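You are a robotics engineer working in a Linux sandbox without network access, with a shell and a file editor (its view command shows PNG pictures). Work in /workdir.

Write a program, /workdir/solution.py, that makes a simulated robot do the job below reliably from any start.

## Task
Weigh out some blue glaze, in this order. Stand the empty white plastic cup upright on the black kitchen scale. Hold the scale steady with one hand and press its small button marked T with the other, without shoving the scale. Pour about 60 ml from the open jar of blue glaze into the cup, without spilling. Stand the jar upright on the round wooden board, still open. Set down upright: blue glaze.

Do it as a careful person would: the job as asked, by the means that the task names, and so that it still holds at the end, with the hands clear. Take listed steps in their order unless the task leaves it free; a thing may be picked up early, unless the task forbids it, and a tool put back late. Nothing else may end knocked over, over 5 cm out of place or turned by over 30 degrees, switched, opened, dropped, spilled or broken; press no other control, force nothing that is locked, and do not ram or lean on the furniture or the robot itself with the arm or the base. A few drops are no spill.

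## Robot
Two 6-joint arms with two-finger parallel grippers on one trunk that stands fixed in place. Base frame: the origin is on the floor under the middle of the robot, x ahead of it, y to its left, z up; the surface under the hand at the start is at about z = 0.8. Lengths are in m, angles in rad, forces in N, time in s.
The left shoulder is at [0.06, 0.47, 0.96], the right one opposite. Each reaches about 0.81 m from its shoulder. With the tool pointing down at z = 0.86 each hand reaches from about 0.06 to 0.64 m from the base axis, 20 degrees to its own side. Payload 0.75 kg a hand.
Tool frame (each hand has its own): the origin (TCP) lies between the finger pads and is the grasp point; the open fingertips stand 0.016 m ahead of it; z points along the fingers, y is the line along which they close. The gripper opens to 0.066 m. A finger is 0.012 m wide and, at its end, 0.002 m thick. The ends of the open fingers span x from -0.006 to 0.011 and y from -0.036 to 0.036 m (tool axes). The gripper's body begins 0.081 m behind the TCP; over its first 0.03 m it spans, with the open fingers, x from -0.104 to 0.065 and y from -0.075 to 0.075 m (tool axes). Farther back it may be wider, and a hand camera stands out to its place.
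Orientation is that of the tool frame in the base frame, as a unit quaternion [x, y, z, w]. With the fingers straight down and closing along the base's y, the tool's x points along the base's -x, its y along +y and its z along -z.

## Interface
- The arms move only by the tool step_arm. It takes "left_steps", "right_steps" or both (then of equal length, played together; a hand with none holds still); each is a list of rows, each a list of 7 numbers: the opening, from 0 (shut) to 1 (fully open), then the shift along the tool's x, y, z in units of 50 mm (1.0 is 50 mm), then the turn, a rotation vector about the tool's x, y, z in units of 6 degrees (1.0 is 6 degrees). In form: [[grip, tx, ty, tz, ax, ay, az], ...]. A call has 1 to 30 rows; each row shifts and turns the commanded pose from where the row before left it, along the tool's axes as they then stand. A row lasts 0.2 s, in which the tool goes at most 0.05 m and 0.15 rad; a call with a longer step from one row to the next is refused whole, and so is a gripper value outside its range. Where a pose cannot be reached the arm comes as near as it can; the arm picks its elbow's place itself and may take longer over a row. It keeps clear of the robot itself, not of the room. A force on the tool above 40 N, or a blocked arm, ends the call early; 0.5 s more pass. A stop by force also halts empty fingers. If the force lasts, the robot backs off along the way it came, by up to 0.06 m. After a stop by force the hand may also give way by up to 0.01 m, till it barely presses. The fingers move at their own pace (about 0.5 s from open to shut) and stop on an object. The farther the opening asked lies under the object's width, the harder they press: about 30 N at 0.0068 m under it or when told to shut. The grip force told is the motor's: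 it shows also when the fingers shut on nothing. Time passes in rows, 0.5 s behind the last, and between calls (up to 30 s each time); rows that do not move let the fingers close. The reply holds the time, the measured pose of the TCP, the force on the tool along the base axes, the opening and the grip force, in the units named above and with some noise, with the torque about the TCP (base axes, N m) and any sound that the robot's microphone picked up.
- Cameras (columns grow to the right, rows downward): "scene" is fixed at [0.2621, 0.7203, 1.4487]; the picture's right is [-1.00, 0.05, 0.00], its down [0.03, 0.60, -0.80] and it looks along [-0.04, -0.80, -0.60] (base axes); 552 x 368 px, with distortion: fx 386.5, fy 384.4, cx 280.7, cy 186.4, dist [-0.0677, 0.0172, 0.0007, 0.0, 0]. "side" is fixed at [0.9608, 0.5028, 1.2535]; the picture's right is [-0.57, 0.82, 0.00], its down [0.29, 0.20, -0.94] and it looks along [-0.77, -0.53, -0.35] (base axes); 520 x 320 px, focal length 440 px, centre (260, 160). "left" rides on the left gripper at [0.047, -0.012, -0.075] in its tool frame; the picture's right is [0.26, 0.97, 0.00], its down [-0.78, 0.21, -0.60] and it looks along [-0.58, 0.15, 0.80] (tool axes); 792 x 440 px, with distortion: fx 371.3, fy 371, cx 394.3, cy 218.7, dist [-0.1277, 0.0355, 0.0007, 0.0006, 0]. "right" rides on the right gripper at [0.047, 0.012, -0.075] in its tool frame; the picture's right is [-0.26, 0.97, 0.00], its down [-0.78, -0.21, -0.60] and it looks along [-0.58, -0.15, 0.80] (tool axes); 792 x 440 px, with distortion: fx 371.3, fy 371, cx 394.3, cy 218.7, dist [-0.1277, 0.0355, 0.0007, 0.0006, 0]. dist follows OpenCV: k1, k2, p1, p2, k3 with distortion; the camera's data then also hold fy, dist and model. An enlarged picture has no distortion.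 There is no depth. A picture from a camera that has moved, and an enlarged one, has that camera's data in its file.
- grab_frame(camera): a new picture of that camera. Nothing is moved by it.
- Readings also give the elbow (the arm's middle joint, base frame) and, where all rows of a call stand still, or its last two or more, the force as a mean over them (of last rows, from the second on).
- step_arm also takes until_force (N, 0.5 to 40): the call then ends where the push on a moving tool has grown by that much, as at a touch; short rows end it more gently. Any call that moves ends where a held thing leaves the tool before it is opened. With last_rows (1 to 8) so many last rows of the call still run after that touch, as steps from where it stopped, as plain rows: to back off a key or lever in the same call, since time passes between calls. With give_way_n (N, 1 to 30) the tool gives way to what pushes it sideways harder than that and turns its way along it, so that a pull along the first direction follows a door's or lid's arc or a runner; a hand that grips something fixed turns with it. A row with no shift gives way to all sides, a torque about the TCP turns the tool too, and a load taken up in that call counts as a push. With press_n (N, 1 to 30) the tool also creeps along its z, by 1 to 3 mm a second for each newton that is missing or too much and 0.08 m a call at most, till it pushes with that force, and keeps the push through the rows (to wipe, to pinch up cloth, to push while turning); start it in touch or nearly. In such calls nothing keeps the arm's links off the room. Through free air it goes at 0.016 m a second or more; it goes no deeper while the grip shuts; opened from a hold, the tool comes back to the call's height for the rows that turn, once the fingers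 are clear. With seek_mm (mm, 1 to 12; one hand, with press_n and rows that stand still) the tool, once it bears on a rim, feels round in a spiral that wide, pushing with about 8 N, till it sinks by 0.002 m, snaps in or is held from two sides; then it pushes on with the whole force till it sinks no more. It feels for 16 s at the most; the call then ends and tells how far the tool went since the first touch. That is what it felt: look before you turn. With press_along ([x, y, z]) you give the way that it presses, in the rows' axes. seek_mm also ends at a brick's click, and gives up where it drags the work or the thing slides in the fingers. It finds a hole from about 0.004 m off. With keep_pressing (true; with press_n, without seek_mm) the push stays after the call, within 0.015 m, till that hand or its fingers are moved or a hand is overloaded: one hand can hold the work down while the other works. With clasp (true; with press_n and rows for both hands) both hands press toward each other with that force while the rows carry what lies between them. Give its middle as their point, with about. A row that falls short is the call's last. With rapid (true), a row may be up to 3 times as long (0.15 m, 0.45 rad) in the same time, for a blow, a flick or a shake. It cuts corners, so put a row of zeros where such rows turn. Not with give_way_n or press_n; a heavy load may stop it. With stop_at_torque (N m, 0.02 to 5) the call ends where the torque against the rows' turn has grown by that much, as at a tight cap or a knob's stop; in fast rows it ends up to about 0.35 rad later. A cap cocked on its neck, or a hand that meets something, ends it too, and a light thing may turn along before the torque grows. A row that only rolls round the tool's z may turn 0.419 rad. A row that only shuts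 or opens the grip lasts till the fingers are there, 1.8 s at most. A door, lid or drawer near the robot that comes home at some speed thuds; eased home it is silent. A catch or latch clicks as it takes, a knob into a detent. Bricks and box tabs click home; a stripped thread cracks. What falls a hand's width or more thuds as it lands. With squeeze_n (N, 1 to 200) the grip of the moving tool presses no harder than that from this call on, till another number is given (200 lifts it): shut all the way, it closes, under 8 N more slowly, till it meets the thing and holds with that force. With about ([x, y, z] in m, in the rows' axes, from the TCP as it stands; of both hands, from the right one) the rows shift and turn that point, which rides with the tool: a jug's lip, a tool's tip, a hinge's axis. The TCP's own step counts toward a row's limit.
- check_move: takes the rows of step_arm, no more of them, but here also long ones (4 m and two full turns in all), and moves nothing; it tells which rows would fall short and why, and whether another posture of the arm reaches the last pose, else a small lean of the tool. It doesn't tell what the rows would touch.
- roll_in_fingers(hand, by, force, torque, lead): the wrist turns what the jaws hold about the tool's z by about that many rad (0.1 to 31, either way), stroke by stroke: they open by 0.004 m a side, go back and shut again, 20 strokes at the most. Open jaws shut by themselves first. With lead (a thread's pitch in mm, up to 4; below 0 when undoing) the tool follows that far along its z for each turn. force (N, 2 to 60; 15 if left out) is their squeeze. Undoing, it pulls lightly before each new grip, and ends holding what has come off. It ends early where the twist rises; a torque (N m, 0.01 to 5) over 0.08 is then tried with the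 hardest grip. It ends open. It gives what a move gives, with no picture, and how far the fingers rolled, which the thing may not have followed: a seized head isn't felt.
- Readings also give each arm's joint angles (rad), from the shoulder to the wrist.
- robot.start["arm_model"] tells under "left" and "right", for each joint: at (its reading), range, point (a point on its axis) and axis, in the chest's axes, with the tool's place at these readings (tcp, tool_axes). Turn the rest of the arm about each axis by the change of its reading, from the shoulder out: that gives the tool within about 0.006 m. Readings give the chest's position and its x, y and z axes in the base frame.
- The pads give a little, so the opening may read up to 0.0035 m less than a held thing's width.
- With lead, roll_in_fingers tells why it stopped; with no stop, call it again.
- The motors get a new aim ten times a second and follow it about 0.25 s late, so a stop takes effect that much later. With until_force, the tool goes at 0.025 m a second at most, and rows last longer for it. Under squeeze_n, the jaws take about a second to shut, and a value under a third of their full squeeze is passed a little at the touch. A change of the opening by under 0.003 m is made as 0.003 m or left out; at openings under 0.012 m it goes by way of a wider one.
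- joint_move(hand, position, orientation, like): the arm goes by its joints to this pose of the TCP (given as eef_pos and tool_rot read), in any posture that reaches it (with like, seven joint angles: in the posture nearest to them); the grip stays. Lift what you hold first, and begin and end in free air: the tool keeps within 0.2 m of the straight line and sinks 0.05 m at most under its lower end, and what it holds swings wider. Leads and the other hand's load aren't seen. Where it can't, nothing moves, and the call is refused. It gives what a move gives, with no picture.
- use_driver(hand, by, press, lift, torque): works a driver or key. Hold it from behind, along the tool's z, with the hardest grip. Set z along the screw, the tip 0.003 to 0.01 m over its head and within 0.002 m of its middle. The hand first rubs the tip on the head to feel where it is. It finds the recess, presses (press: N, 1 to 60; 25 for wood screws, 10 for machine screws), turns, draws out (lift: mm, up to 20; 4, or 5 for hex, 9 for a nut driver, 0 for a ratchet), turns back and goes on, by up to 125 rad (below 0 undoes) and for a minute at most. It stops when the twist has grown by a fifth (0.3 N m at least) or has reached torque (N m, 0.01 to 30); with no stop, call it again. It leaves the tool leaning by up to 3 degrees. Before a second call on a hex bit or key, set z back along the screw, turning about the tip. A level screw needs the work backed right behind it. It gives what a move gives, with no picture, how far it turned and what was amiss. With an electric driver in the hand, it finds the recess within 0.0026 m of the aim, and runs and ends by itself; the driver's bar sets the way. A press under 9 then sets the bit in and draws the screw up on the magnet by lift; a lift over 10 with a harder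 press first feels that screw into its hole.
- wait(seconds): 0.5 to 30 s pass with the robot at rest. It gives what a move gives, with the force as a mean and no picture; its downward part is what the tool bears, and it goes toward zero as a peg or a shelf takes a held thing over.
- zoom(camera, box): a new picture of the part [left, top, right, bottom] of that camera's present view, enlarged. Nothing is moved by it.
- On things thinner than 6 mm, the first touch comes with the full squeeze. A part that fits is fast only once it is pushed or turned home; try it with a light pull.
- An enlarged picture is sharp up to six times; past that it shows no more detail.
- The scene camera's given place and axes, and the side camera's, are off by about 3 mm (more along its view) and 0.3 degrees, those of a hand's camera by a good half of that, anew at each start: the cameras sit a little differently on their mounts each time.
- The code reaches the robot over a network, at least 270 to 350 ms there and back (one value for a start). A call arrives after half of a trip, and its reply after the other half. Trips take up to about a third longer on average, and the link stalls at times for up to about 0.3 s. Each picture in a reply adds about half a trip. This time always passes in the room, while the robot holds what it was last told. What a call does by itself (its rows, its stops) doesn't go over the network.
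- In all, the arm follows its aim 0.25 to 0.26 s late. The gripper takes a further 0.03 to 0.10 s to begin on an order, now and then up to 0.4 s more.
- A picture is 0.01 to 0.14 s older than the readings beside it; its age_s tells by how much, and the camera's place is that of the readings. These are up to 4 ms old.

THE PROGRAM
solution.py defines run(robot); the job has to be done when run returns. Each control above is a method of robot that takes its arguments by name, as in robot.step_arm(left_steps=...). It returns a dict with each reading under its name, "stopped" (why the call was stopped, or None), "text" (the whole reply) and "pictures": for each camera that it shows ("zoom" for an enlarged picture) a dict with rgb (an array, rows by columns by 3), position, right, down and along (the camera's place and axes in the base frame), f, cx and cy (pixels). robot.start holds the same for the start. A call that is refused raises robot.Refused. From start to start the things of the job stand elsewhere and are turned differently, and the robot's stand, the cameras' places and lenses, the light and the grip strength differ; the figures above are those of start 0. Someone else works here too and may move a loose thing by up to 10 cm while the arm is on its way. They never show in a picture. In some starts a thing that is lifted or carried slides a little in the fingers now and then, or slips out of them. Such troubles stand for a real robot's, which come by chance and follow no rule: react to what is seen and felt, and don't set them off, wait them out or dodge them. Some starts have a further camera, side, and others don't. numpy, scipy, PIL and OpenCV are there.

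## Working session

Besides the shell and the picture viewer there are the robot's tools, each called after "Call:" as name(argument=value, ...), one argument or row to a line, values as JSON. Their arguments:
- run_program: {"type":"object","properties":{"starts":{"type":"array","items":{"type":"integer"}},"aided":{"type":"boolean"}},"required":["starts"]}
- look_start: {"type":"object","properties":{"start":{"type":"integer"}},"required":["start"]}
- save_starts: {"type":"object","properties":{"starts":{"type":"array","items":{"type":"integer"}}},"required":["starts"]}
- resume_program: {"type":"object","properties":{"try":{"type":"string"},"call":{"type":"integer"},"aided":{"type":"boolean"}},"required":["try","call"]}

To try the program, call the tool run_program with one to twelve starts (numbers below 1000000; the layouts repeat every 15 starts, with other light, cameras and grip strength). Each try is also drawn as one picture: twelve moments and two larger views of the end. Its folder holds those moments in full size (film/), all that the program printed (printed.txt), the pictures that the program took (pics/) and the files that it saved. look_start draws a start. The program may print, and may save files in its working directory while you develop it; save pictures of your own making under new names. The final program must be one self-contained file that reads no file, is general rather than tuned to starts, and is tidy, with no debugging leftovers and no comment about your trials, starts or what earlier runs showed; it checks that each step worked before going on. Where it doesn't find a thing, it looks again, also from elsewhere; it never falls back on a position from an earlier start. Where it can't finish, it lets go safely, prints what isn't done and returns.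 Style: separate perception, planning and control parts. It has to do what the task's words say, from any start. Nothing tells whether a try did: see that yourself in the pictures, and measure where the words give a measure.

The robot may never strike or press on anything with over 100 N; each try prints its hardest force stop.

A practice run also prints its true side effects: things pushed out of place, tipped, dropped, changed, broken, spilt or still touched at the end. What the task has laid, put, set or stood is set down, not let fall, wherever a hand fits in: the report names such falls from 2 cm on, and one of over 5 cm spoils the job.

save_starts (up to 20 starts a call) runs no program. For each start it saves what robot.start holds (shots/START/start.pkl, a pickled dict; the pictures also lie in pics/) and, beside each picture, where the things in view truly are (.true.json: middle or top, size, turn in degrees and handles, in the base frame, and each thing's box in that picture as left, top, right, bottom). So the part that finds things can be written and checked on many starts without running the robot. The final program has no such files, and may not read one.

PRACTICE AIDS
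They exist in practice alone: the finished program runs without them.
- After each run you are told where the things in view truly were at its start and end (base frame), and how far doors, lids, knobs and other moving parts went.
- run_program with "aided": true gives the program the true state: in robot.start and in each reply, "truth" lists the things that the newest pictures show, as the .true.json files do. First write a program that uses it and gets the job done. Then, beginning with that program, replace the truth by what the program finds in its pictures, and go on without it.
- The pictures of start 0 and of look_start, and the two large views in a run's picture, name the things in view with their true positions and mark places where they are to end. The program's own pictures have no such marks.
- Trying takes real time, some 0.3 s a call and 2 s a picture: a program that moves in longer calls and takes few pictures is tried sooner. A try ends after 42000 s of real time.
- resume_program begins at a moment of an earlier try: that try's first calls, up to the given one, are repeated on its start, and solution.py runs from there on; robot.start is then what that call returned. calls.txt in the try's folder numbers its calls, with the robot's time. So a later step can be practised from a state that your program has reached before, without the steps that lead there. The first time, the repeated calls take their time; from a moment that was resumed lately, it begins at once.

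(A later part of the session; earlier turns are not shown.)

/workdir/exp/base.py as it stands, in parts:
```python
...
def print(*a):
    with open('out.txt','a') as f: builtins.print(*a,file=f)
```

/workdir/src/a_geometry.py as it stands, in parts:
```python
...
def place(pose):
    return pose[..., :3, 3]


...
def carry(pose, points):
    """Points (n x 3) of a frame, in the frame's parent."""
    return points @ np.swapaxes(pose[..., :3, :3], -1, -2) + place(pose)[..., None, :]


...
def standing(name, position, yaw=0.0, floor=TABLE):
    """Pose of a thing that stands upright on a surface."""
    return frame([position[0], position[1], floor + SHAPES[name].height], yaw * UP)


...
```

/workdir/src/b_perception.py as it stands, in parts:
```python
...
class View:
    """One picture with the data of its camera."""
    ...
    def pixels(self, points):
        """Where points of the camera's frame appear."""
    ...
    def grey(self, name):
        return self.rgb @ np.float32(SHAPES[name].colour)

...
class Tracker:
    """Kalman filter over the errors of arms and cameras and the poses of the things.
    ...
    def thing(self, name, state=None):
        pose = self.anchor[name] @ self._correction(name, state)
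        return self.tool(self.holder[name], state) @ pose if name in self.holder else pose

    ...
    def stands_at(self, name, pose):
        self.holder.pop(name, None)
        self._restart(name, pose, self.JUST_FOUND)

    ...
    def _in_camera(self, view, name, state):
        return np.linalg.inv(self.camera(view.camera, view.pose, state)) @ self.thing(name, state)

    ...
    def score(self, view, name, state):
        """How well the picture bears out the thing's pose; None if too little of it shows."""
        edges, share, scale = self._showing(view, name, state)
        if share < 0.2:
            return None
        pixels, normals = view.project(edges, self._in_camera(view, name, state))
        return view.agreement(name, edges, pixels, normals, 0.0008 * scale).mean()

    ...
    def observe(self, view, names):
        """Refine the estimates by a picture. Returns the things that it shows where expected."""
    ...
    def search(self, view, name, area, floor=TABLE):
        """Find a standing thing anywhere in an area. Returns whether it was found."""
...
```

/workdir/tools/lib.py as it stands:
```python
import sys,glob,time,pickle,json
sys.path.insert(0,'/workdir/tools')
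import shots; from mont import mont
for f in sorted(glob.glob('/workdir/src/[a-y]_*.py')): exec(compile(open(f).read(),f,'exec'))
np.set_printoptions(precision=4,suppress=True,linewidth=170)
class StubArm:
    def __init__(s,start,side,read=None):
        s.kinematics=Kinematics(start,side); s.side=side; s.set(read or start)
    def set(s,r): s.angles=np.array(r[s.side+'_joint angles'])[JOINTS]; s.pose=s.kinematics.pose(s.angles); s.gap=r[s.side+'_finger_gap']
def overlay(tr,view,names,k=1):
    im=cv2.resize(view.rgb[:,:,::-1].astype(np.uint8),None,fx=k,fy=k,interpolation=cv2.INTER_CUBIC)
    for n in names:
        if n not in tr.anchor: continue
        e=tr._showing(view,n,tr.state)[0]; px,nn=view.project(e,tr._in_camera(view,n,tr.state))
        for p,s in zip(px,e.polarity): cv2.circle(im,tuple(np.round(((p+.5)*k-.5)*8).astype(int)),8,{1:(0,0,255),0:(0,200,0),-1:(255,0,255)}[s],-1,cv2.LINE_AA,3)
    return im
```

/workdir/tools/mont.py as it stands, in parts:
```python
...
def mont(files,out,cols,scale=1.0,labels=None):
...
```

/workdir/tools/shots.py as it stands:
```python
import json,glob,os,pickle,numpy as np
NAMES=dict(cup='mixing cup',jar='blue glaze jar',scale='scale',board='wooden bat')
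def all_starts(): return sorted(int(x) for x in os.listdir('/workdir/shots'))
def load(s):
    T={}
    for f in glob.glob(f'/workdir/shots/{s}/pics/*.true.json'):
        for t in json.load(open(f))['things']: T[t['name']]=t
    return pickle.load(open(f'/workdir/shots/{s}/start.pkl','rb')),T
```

View /workdir/view/a.png

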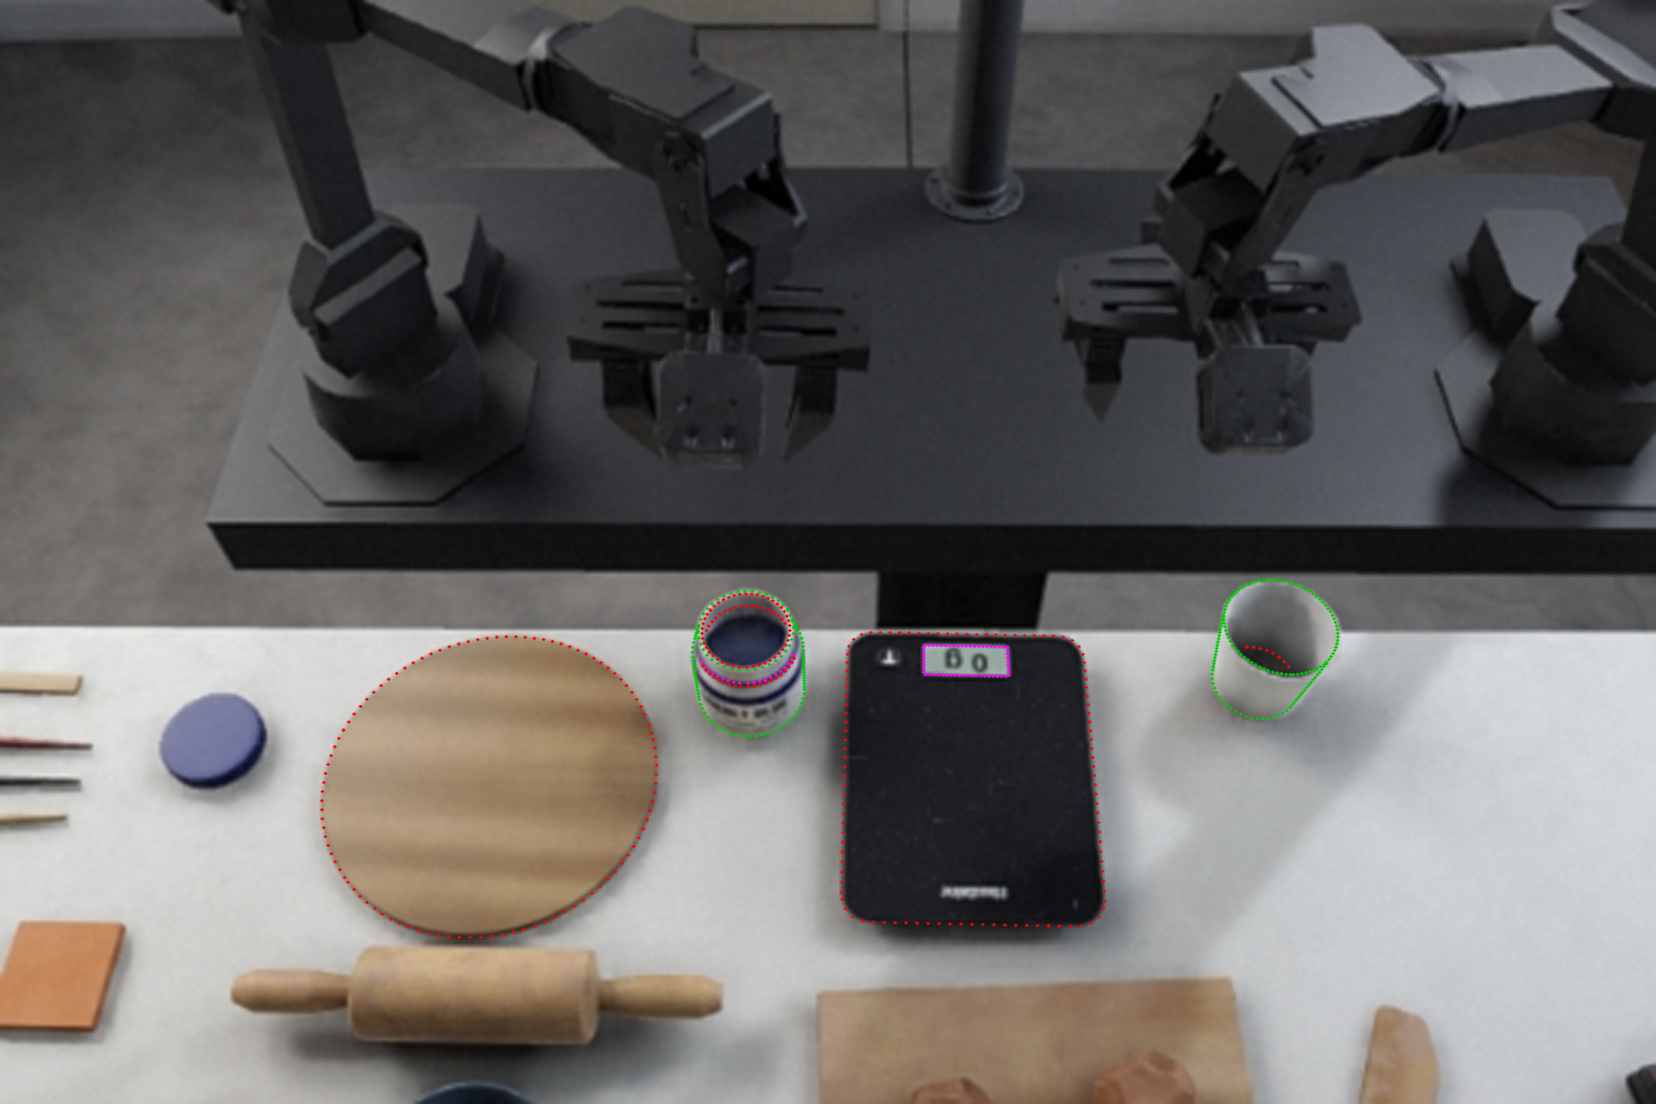

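```bash
cd /workdir; cat > tools/tdet.py <<'E'
import os; os.environ['OMP_NUM_THREADS']=os.environ['OPENBLAS_NUM_THREADS']='1'
exec(open('/workdir/tools/lib.py').read()); cv2.setNumThreads(1)
from multiprocessing import Pool
cam=sys.argv[1]
def one(s):
    st,T=shots.load(s); arms={h:StubArm(st,h) for h in SIDES}; tr=Tracker(arms,['scene','side']); v=View(cam,st['pictures'][cam]); out={}
    for n in ('scale','board','jar','cup'):
        t=T.get(shots.NAMES[n]); log=[]; sc=tr.score
        def rec(view,name,state):
            r=sc(view,name,state); P=tr.thing(name,state); e=np.linalg.norm(place(P)[:2]-t['centre'][:2]); ye=(np.degrees(np.arctan2(P[1,0],P[0,0]))-t['yaw']+180)%360-180 if n=='scale' else 0
            log.append((r or 0,e,ye)); return r
        tr.score=rec; ok=tr.search(v,n,WORK_AREA); tr.score=sc
        good=[l for l in log if l[1]<.02 and abs(l[2])<5]; flip=[l for l in log if l[1]<.02 and abs(l[2])>170]; bad=[l for l in log if l[1]>.03]
        out[n]=(max(good)[0] if good else -1,max(good)[1] if good else -1,max(bad)[0] if bad else 0,max(flip)[0] if flip else 0)
    return s,out
S=shots.all_starts()[:int(sys.argv[2])] if len(sys.argv)>2 else shots.all_starts()
R=Pool(2).map(one,S)
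for n in SHAPES:
    A=np.array([o[n] for s,o in R]); print(n,'true',np.percentile(A[:,0],[0,5,25,50,100]).round(2),'err',np.percentile(A[:,1],[50,100]).round(4),'false',np.percentile(A[:,2],[50,90,100]).round(2))
    print('   weak',[(s,*np.round([o[n][0],o[n][2],o[n][3]],2).tolist()) for s,o in R if o[n][0]<max(o[n][2]+.12,o[n][3]+.08,Tracker.CONVINCING[n]+.05)])
E
time python3 tools/tdet.py scene
```

```text
scale true [-1.   -1.    0.49  0.73  0.91] err [0.0065 0.0187] false [0.31 0.5  0.76]
   weak [(1, -1.0, 0.28, 0.0), (4, 0.4, 0.31, 0.36), (6, 0.27, 0.48, 0.43), (7, 0.79, 0.76, 0.51), (9, 0.48, 0.31, 0.0), (14, -1.0, 0.42, 0.0), (16, 0.41, 0.33, 0.21), (19, 0.48, 0.39, 0.29), (107, 0.48, 0.41, 0.41), (108, 0.73, 0.65, 0.42), (112, 0.5, 0.29, 0.52), (113, -1.0, 0.31, 0.0), (118, -1.0, 0.47, 0.0), (122, 0.43, 0.45, 0.27), (130, 0.34, 0.26, 0.28), (133, 0.46, 0.5, 0.35), (134, -1.0, 0.37, 0.0), (139, -1.0, 0.54, 0.0)]
board true [-1.    0.51  0.63  0.69  0.89] err [0.0062 0.0182] false [0.26 0.34 0.38]
   weak [(12, 0.56, 0.17, 0.0), (13, 0.52, 0.21, 0.0), (15, -1.0, 0.2, 0.0), (100, 0.37, 0.3, 0.0), (103, 0.58, 0.26, 0.0), (104, -1.0, 0.29, 0.0), (108, 0.6, 0.22, 0.0), (124, 0.59, 0.25, 0.0), (127, 0.59, 0.26, 0.0), (130, 0.55, 0.24, 0.0), (132, 0.57, 0.28, 0.0)]
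cup true [-1.   -1.    0.59  0.64  0.81] err [0.0061 0.0194] false [0.58 0.73 0.84]
   weak [(1, 0.39, 0.55, 0.0), (2, 0.67, 0.71, 0.0), (3, 0.69, 0.57, 0.0), (4, 0.54, 0.5, 0.0), (5, 0.54, 0.67, 0.0), (6, 0.61, 0.55, 0.0), (7, 0.55, 0.67, 0.0), (9, 0.61, 0.74, 0.0), (11, 0.67, 0.59, 0.0), (12, 0.65, 0.6, 0.0), (14, 0.63, 0.58, 0.0), (15, -1.0, 0.66, 0.0), (16, 0.64, 0.52, 0.0), (17, 0.63, 0.52, 0.0), (18, -1.0, 0.59, 0.0), (19, 0.67, 0.57, 0.0), (101, 0.52, 0.77, 0.0), (103, 0.76, 0.65, 0.0), (105, 0.61, 0.71, 0.0), (107, -1.0, 0.47, 0.0), (109, 0.57, 0.58, 0.0), (111, 0.67, 0.57, 0.0), (112, 0.63, 0.58, 0.0), (113, 0.69, 0.61, 0.0), (114, -1.0, 0.74, 0.0), (115, -1.0, 0.67, 0.0), (116, 0.67, 0.61, 0.0), (117, 0.55, 0.73, 0.0), (118, 0.62, 0.51, 0.0), (119, 0.65, 0.58, 0.0), (120, 0.55, 0.82, 0.0), (123, 0.64, 0.61, 0.0), (125, 0.72, 0.74, 0.0), (129, 0.64, 0.72, 0.0), (130, 0.61, 0.84, 0.0), (132, 0.64, 0.56, 0.0), (133, 0.54, 0.53, 0.0), (135, 0.65, 0.58, 0.0), (136, 0.5, 0.62, 0.0), (137, 0.64, 0.65, 0.0), (139, 0.64, 0.73, 0.0)]
jar true [-1.   -1.    0.5   0.56  0.67] err [0.0066 0.0196] false [0.34 0.46 0.62]
   weak [(1, 0.42, 0.35, 0.0), (4, 0.34, 0.25, 0.0), (5, 0.53, 0.43, 0.0), (6, -1.0, 0.35, 0.0), (7, 0.56, 0.45, 0.0), (9, -1.0, 0.46, 0.0), (10, 0.54, 0.42, 0.0), (15, -1.0, 0.28, 0.0), (19, 0.43, 0.29, 0.0), (101, 0.55, 0.62, 0.0), (109, 0.4, 0.38, 0.0), (114, 0.51, 0.5, 0.0), (120, 0.51, 0.54, 0.0), (123, 0.5, 0.47, 0.0), (129, 0.53, 0.46, 0.0), (130, 0.41, 0.21, 0.0), (134, 0.45, 0.39, 0.0), (136, 0.47, 0.41, 0.0), (137, 0.53, 0.42, 0.0), (139, -1.0, 0.26, 0.0)]
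real	4m39.037s
user	8m25.673s
sys	0m11.603s
```

```bash
cd /workdir; cat > /tmp/t2.py <<'E'
exec(open('/workdir/tools/lib.py').read())
ims=[];lab=[]
for s in (2,9,15,101,120,130,7,6,139):
    st,T=shots.load(s); arms={h:StubArm(st,h) for h in SIDES}; tr=Tracker(arms,['scene','side']); v=View('scene',st['pictures']['scene']); l=str(s)
    for n in ('scale','board','jar','cup'):
        if tr.search(v,n,WORK_AREA): l+=' %s %.2f'%(n,tr.score(v,n,tr.state))
    ims.append(overlay(tr,v,SHAPES,1.2)); lab.append(l)
mont(ims,'view/a.png',3,1,lab)
E
python3 /tmp/t2.py
```

```text
(no output)
```

View /workdir/view/a.png

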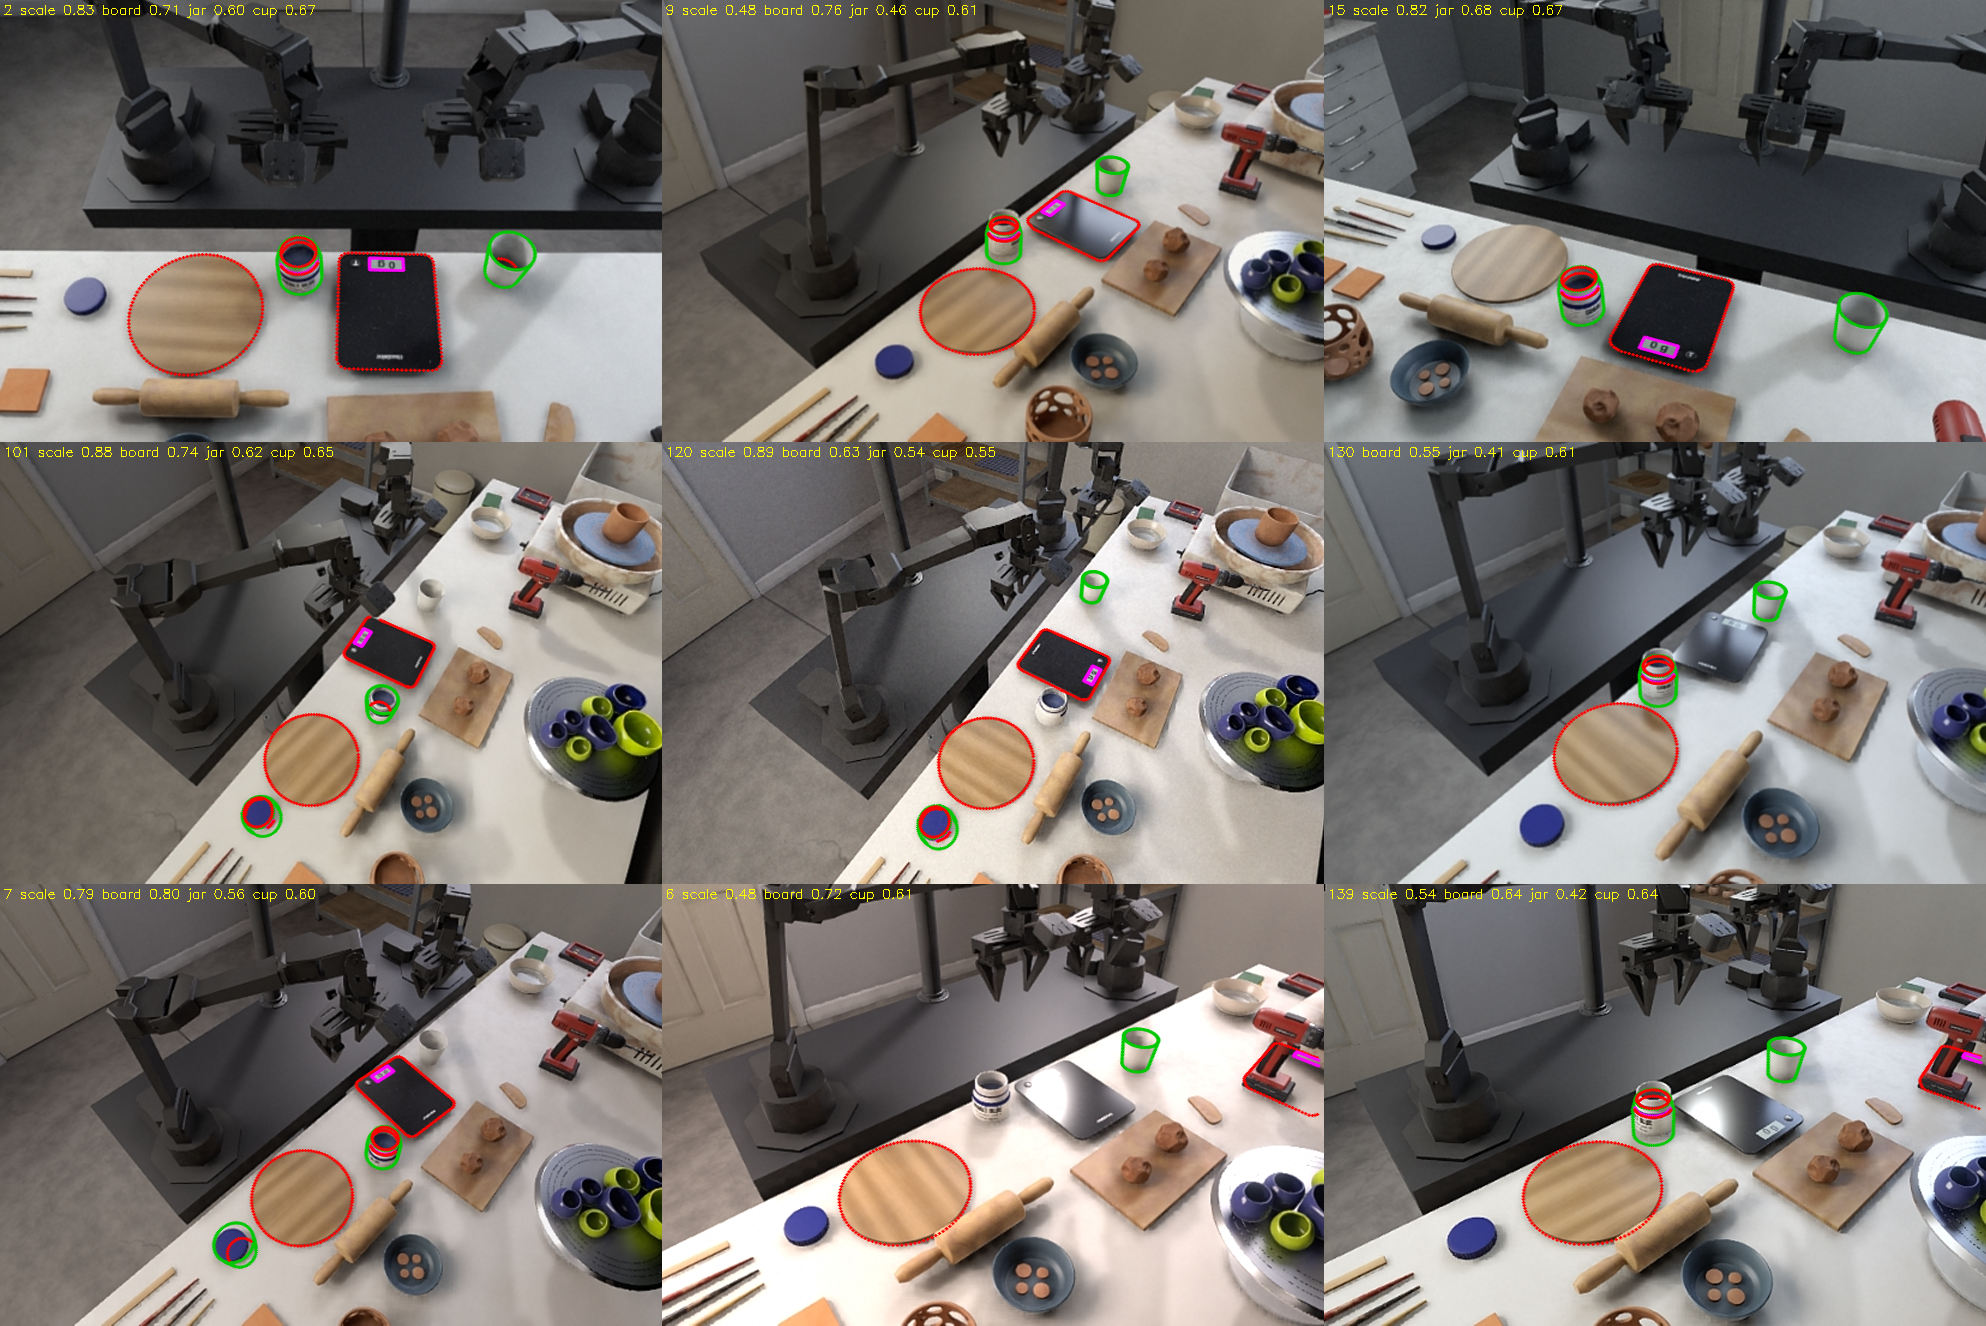

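```bash
cd /workdir; cat > /tmp/t3.py <<'E'
exec(open('/workdir/tools/lib.py').read())
import re
lab={'011':dict(d33='0',e46='0',d52='3',e52='5',d54='11',e54='14',d56='20',e56='23',d58='29',e58='32',d60='39',e60='42',d62='49',e62='53',d64='59',e64='62',d66='67',e66='71',d68='76',e68='80',d70='85',e70='88',dend='89'),
'012':dict(w0='204',w1='18',d54='21',d56='30',d58='40',d60='50',d62='59',d64='69',w2='70',w3='0',w4='152'),'013':dict(holds0='673',holds1='750')}
out=[]
for run,L in lab.items():
    D=pickle.load(open(f'runs/{run}_start2/log.pkl','rb')); arms={h:StubArm(D['start'],h) for h in SIDES}; tr=Tracker(arms,['scene','side'])
    tr.state[tr.part['left joints']]=np.radians([-1.8,-1.3,1.3,5.4,-.6,2.3]); tr.state[tr.part['right joints']]=np.radians([1.5,.4,-1.4,-3.5,1.6,.3])
    for h in SIDES: tr.covariance[tr.part[h+' joints'],tr.part[h+' joints']]*=.02
    tr.stands_at('scale',standing('scale',[.373,-.032],-91*DEG))
    for l in D['log']:
        if l['tag'] not in L: continue
        for a in arms.values(): a.set(l['read'])
        v=View(l['cam'],l['pic']); ok=tr.observe(v,['scale'])
        x,y=np.meshgrid((np.arange(256)-127.5)/4000,-(np.arange(112)-55.5)/4000)
        px=v.pixels(carry(tr._in_camera(v,'scale',tr.state),np.c_[x.ravel(),y.ravel(),0*x.ravel()]+DISPLAY)).reshape(112,256,2).astype(np.float32)
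        im=cv2.remap(v.grey('scale'),px[...,0],px[...,1],cv2.INTER_LINEAR); out.append((L[l['tag']],im)); print(l['tag'],ok,round(tr.score(v,'scale',tr.state),2),end='; ')
pickle.dump(out,open('/tmp/digits.pkl','wb'))
mont([cv2.cvtColor(i.astype(np.uint8),cv2.COLOR_GRAY2BGR) for t,i in out],'view/a.png',6,1.2,[t for t,i in out])
E
python3 /tmp/t3.py
```

```text
d33 ['scale'] 0.72; e46 ['scale'] 0.73; d52 ['scale'] 0.73; e52 ['scale'] 0.73; d54 ['scale'] 0.73; e54 ['scale'] 0.73; d56 ['scale'] 0.73; e56 ['scale'] 0.73; d58 ['scale'] 0.73; e58 ['scale'] 0.73; d60 ['scale'] 0.73; e60 ['scale'] 0.73; d62 ['scale'] 0.73; e62 ['scale'] 0.73; d64 ['scale'] 0.63; e64 ['scale'] 0.63; d66 ['scale'] 0.63; e66 ['scale'] 0.62; d68 ['scale'] 0.62; e68 ['scale'] 0.61; d70 ['scale'] 0.62; e70 ['scale'] 0.61; dend ['scale'] 0.62; w0 ['scale'] 0.79; w1 ['scale'] 0.76; d54 ['scale'] 0.75; d56 ['scale'] 0.74; d58 ['scale'] 0.73; d60 ['scale'] 0.74; d62 ['scale'] 0.73; d64 ['scale'] 0.7; w2 ['scale'] 0.74; w3 ['scale'] 0.77; w4 ['scale'] 0.79; holds0 ['scale'] 0.62; holds1 ['scale'] 0.61; 
```

View /workdir/view/a.png

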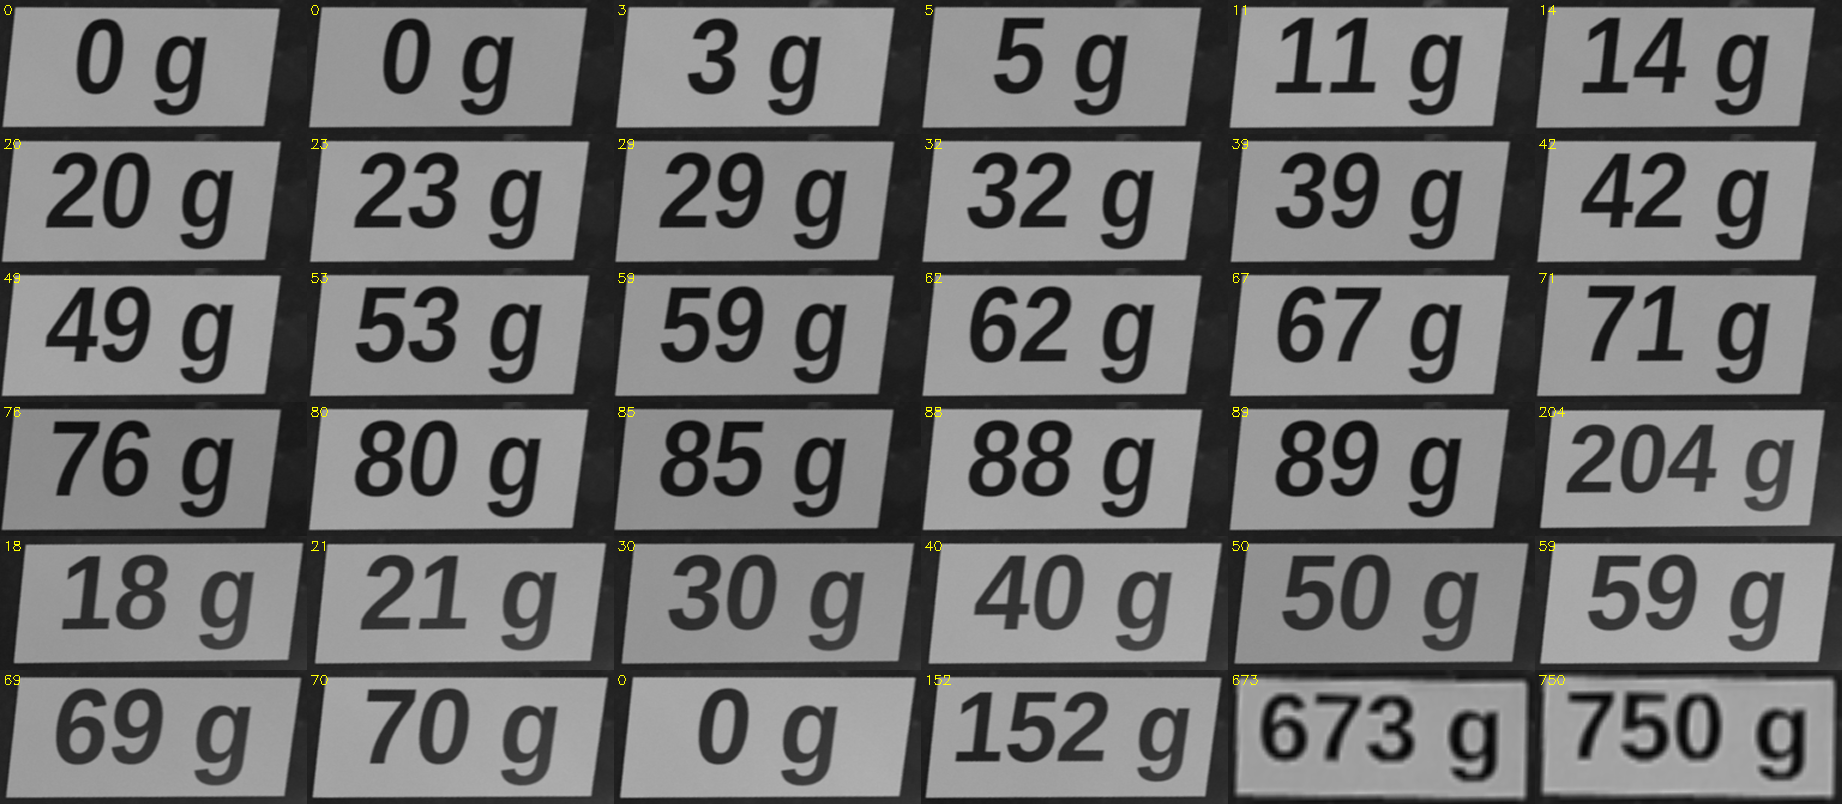

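```bash
cd /workdir && ls && cat src/a_geometry.py
```

```text
exp
pics
runs
shots
solution.py
src
start0
tools
view
"""Weigh out glaze with a two-armed robot.

The cup goes on the scale, the scale is steadied and tared, 60 ml are poured while the
display is read, and the jar is stood on the round board.

Parts: geometry, known shapes, kinematics, perception, planning, control, the job.
Poses are 4 x 4 matrices in the base frame; most functions take stacks of them.
"""
import itertools
from collections import namedtuple

import cv2
import numpy as np
from scipy.ndimage import map_coordinates
from scipy.spatial.transform import Rotation


class Trouble(Exception):
    """A step of the job cannot be done."""


# ======================================================================================
# Geometry
# ======================================================================================

UP = np.array([0.0, 0.0, 1.0])
DEG = np.pi / 180


def unit(vectors):
    return vectors / (np.linalg.norm(vectors, axis=-1, keepdims=True) + 1e-12)


def heading(angle):
    """Level unit vector at this azimuth."""
    return np.stack([np.cos(angle), np.sin(angle), np.zeros_like(angle)], axis=-1)


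def frame(shift=(0, 0, 0), turn=(0, 0, 0)):
    """Pose from a position and a rotation vector."""
    shift, turn = np.broadcast_arrays(np.asarray(shift, float), np.asarray(turn, float))
    pose = np.zeros(shift.shape[:-1] + (4, 4))
    matrices = Rotation.from_rotvec(turn.reshape(-1, 3).copy()).as_matrix()
    pose[..., :3, :3] = matrices.reshape(turn.shape + (3,))
    pose[..., :3, 3] = shift
    pose[..., 3, 3] = 1
    return pose


def frame_of(origin, axes):
    """Pose from a position and its three axes."""
    pose = frame(origin)
    pose[:3, :3] = Rotation.from_matrix(np.transpose(axes)).as_matrix()
    return pose


def spin(axis, angle):
    """Turn about the x (0), y (1) or z (2) axis."""
    return frame(turn=np.multiply.outer(angle, np.eye(3)[axis]))


def place(pose):
    return pose[..., :3, 3]


def turn_of(pose):
    return Rotation.from_matrix(pose[..., :3, :3]).as_rotvec()


def tilt_of(pose):
    return np.arccos(np.clip(pose[..., 2, 2], -1, 1))


def raised(pose, height):
    return frame(np.multiply.outer(height, UP)) @ pose


def carry(pose, points):
    """Points (n x 3) of a frame, in the frame's parent."""
    return points @ np.swapaxes(pose[..., :3, :3], -1, -2) + place(pose)[..., None, :]


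def blend(first, last, shares):
    """Poses on the straight way from one pose to another."""
    turns = np.outer(shares, turn_of(np.linalg.inv(first) @ last))
    poses = first @ frame(turn=turns)
    poses[:, :3, 3] = place(first) + np.outer(shares, place(last) - place(first))
    return poses


def ring(radius, height, count=60):
    return radius * heading(np.arange(count) * 2 * np.pi / count) + height * UP


def rounded_rectangle(width, length, corner, height):
    arcs = []
    for quarter, (x, y) in enumerate([(1, 1), (-1, 1), (-1, -1), (1, -1)]):
        middle = [x * (width / 2 - corner), y * (length / 2 - corner), height]
        arcs.append(middle + corner * heading((quarter + np.linspace(0, 1, 6)) * np.pi / 2))
    return np.vstack(arcs)


def hidden(eye, targets, spheres):
    """Which of the targets lie behind one of the spheres (x, y, z, radius)."""
    rays = targets - eye[..., None, :]
    ranges = np.linalg.norm(rays, axis=-1, keepdims=True)
    centres = spheres[..., :3] - eye[..., None, :]
    along = unit(rays) @ np.swapaxes(centres, -1, -2)
    spare = (centres ** 2).sum(-1) - spheres[..., 3] ** 2
    return ((along > 0) & (along < ranges) & (along ** 2 > spare[..., None, :])).any(-1)


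# ======================================================================================
# Known shapes. A thing's frame lies in the middle of its top, z up.
# ======================================================================================

TABLE = 0.8
WORK_AREA = np.array([[0.17, -0.58], [0.58, 0.50]])
TARGET_ML = 60
GRAMS_PER_ML = 1.0

# hull: points round the outside; colour: mix of red, green and blue in which it stands out;
# faintest: least relative contrast of its edges; rim: mean radius of a vessel's rim.
Shape = namedtuple("Shape", "height radius hull colour faintest rim", defaults=[None])
SHAPES = {
    "scale": Shape(0.018, 0.139, np.vstack([rounded_rectangle(0.17, 0.22, 0.018, -0.0005),
                                            rounded_rectangle(0.17, 0.22, 0.018, -0.004),
                                            rounded_rectangle(0.156, 0.206, 0.016, -0.018)]),
                   (0.3, 0.5, 0.2), 0.15),
    "board": Shape(0.008, 0.115, np.vstack([ring(0.1145, -0.001), ring(0.1145, -0.007)]),
                   (0.0, 0.0, 1.0), 0.15),
    "cup": Shape(0.075, 0.040, np.vstack([ring(0.0395, 0), ring(0.031, -0.074)]),
                 (0.3, 0.5, 0.2), 0.03, 0.0385),
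    "jar": Shape(0.083, 0.038, np.vstack([ring(0.032, 0), ring(0.038, -0.025),
                                          ring(0.038, -0.079)]),
                 (0.7, 0.3, 0.0), 0.08, 0.0305),
}
VESSELS = ("cup", "jar")

# Places on the scale. Only the strip beside the display can be pressed without being weighed.
PAN = np.array([0.0, 0.018, 0.0])
DISPLAY = np.array([0.0, -0.087, 0.0])
DISPLAY_SIZE = np.array([0.0607, 0.025])
BUTTON = np.array([0.055, -0.087, 0.003])
STEADY_SPOT = np.array([-0.062, -0.090, 0.0])
DISPLAY_OUTLINE = rounded_rectangle(*DISPLAY_SIZE, 0.0002, 0.0) + DISPLAY

# The hand as spheres (x, y, z, radius) in the tool frame; a finger's y counts from its pad.
FULL_GAP = 0.066
FINGERTIP = np.array([0.0025, 0.0, 0.018])
FINGER = np.array([(7, 1, 13, 5), (-2, 4, 10, 6), (5, 5, 3, 9), (3, 9, -7, 12), (0, 15, -18, 17),
                   (1, 15, -26, 18), (-11, 10, -43, 15), (22, 13, -51, 10), (17, 22, -55, 14),
                   (11, 10, -70, 19)]) / 1000
PALM = np.array([(0, -58, -93, 26), (0, -20, -93, 26), (0, 20, -93, 26), (0, 58, -93, 26),
                 (-82, 0, -112, 32), (-45, 0, -120, 24), (0, 0, -130, 36), (0, 0, -165, 35),
                 (52, 0, -86, 24)]) / 1000
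CAMERA_SPHERE = 2 * len(FINGER) + len(PALM) - 1


def standing(name, position, yaw=0.0, floor=TABLE):
    """Pose of a thing that stands upright on a surface."""
    return frame([position[0], position[1], floor + SHAPES[name].height], yaw * UP)


def vessel_spheres(name, pose):
    depths = np.array([0.022, SHAPES[name].height - 0.025])
    centres = carry(pose, -np.outer(depths, UP))
    return np.concatenate([centres, np.full(centres.shape[:-1] + (1,), 0.046)], axis=-1)


# ======================================================================================
# Kinematics
# ======================================================================================

SIDES = ("left", "right")
JOINTS = [0, 1, 3, 4, 5, 6]


class Kinematics:
    """A six-joint arm with a ball wrist, elbow up."""

    def __init__(self, start, side):
        model = start["arm_model"][side]
        chest = frame_of(start["chest position"], start["chest axes"])
        points = carry(chest, np.array(model["point"])[JOINTS])
        angles = np.array(model["at"])[JOINTS]
        self.limits = np.array(model["range"])[JOINTS]
        self.shoulder = points[1]
        upper, fore = points[2] - points[1], points[4] - points[2]
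        self.upper, self.fore = np.linalg.norm(upper), np.linalg.norm(fore)
        azimuth = np.arctan2(*(upper + fore)[1::-1])
        upper_lean, fore_lean = (np.arctan2(v @ heading(azimuth), v[2]) for v in (upper, fore))
        self.zero = np.zeros(6)
        self.zero[:3] = angles[:3] - [azimuth, upper_lean, fore_lean - upper_lean]
        self.flange = np.eye(4)
        tool = chest @ frame_of(model["tcp"], model["tool_axes"])
        self.flange = np.linalg.inv(self.pose(angles)) @ tool

    def _forearm(self, angles):
        """The elbow's place, and the frame at the wrist whose x runs along the forearm."""
        base, lean, bend = np.moveaxis(angles - self.zero, -1, 0)[:3]
        upper = spin(2, base) @ spin(1, lean - np.pi / 2)
        elbow = self.shoulder + self.upper * upper[..., :3, 0]
        wrist = upper @ spin(1, bend)
        wrist[..., :3, 3] = elbow + self.fore * wrist[..., :3, 0]
        return elbow, wrist

    def pose(self, angles):
        roll, pitch, twist = np.moveaxis(angles, -1, 0)[3:]
        wrist = self._forearm(angles)[1]
        return wrist @ spin(0, roll) @ spin(1, pitch) @ spin(0, twist) @ self.flange

    def solve(self, poses):
        """Joint angles for tool poses; the arm is stretched toward what is out of reach."""
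        wrist = poses @ np.linalg.inv(self.flange)
        reach = place(wrist) - self.shoulder
        length = np.minimum(np.linalg.norm(reach, axis=-1), self.upper + self.fore)
        cosine = (length ** 2 - self.upper ** 2 - self.fore ** 2) / (2 * self.upper * self.fore)
        bend = np.arccos(np.clip(cosine, -1, 1))
        angles = np.zeros(bend.shape + (6,)) + self.zero
        angles[..., 0] += np.arctan2(reach[..., 1], reach[..., 0])
        angles[..., 1] += (np.arctan2(np.hypot(reach[..., 0], reach[..., 1]), reach[..., 2])
                           - np.arctan2(self.fore * np.sin(bend), self.upper + self.fore * np.cos(bend)))
        angles[..., 2] += bend
        hand = np.swapaxes(self._forearm(angles)[1], -1, -2)[..., :3, :3] @ wrist[..., :3, :3]
        angles[..., 3] = np.arctan2(hand[..., 1, 0], -hand[..., 2, 0])
        angles[..., 4] = np.arccos(np.clip(hand[..., 0, 0], -1, 1))
        angles[..., 5] = np.arctan2(hand[..., 0, 1], hand[..., 0, 2])
        return angles

    def spheres(self, angles, gap):
        """Fingers, palm, forearm and upper arm as spheres."""
        finger = FINGER + [0, gap / 2, 0, 0]
        hand = np.vstack([finger, finger * [1, -1, 1, 1], PALM])
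        elbow, wrist = self._forearm(angles)
        links = [place(wrist) + share * (elbow - place(wrist)) for share in np.linspace(0, 1, 8)]
        links += [elbow + share * (self.shoulder - elbow) for share in np.linspace(0.2, 1, 5)]
        centres = np.concatenate([carry(self.pose(angles), hand[:, :3]), np.stack(links, -2)], -2)
        radii = np.r_[hand[:, 3], np.full(len(links), 0.038)][:, None]
        return np.concatenate([centres, np.broadcast_to(radii, centres.shape[:-1] + (1,))], -1)
```

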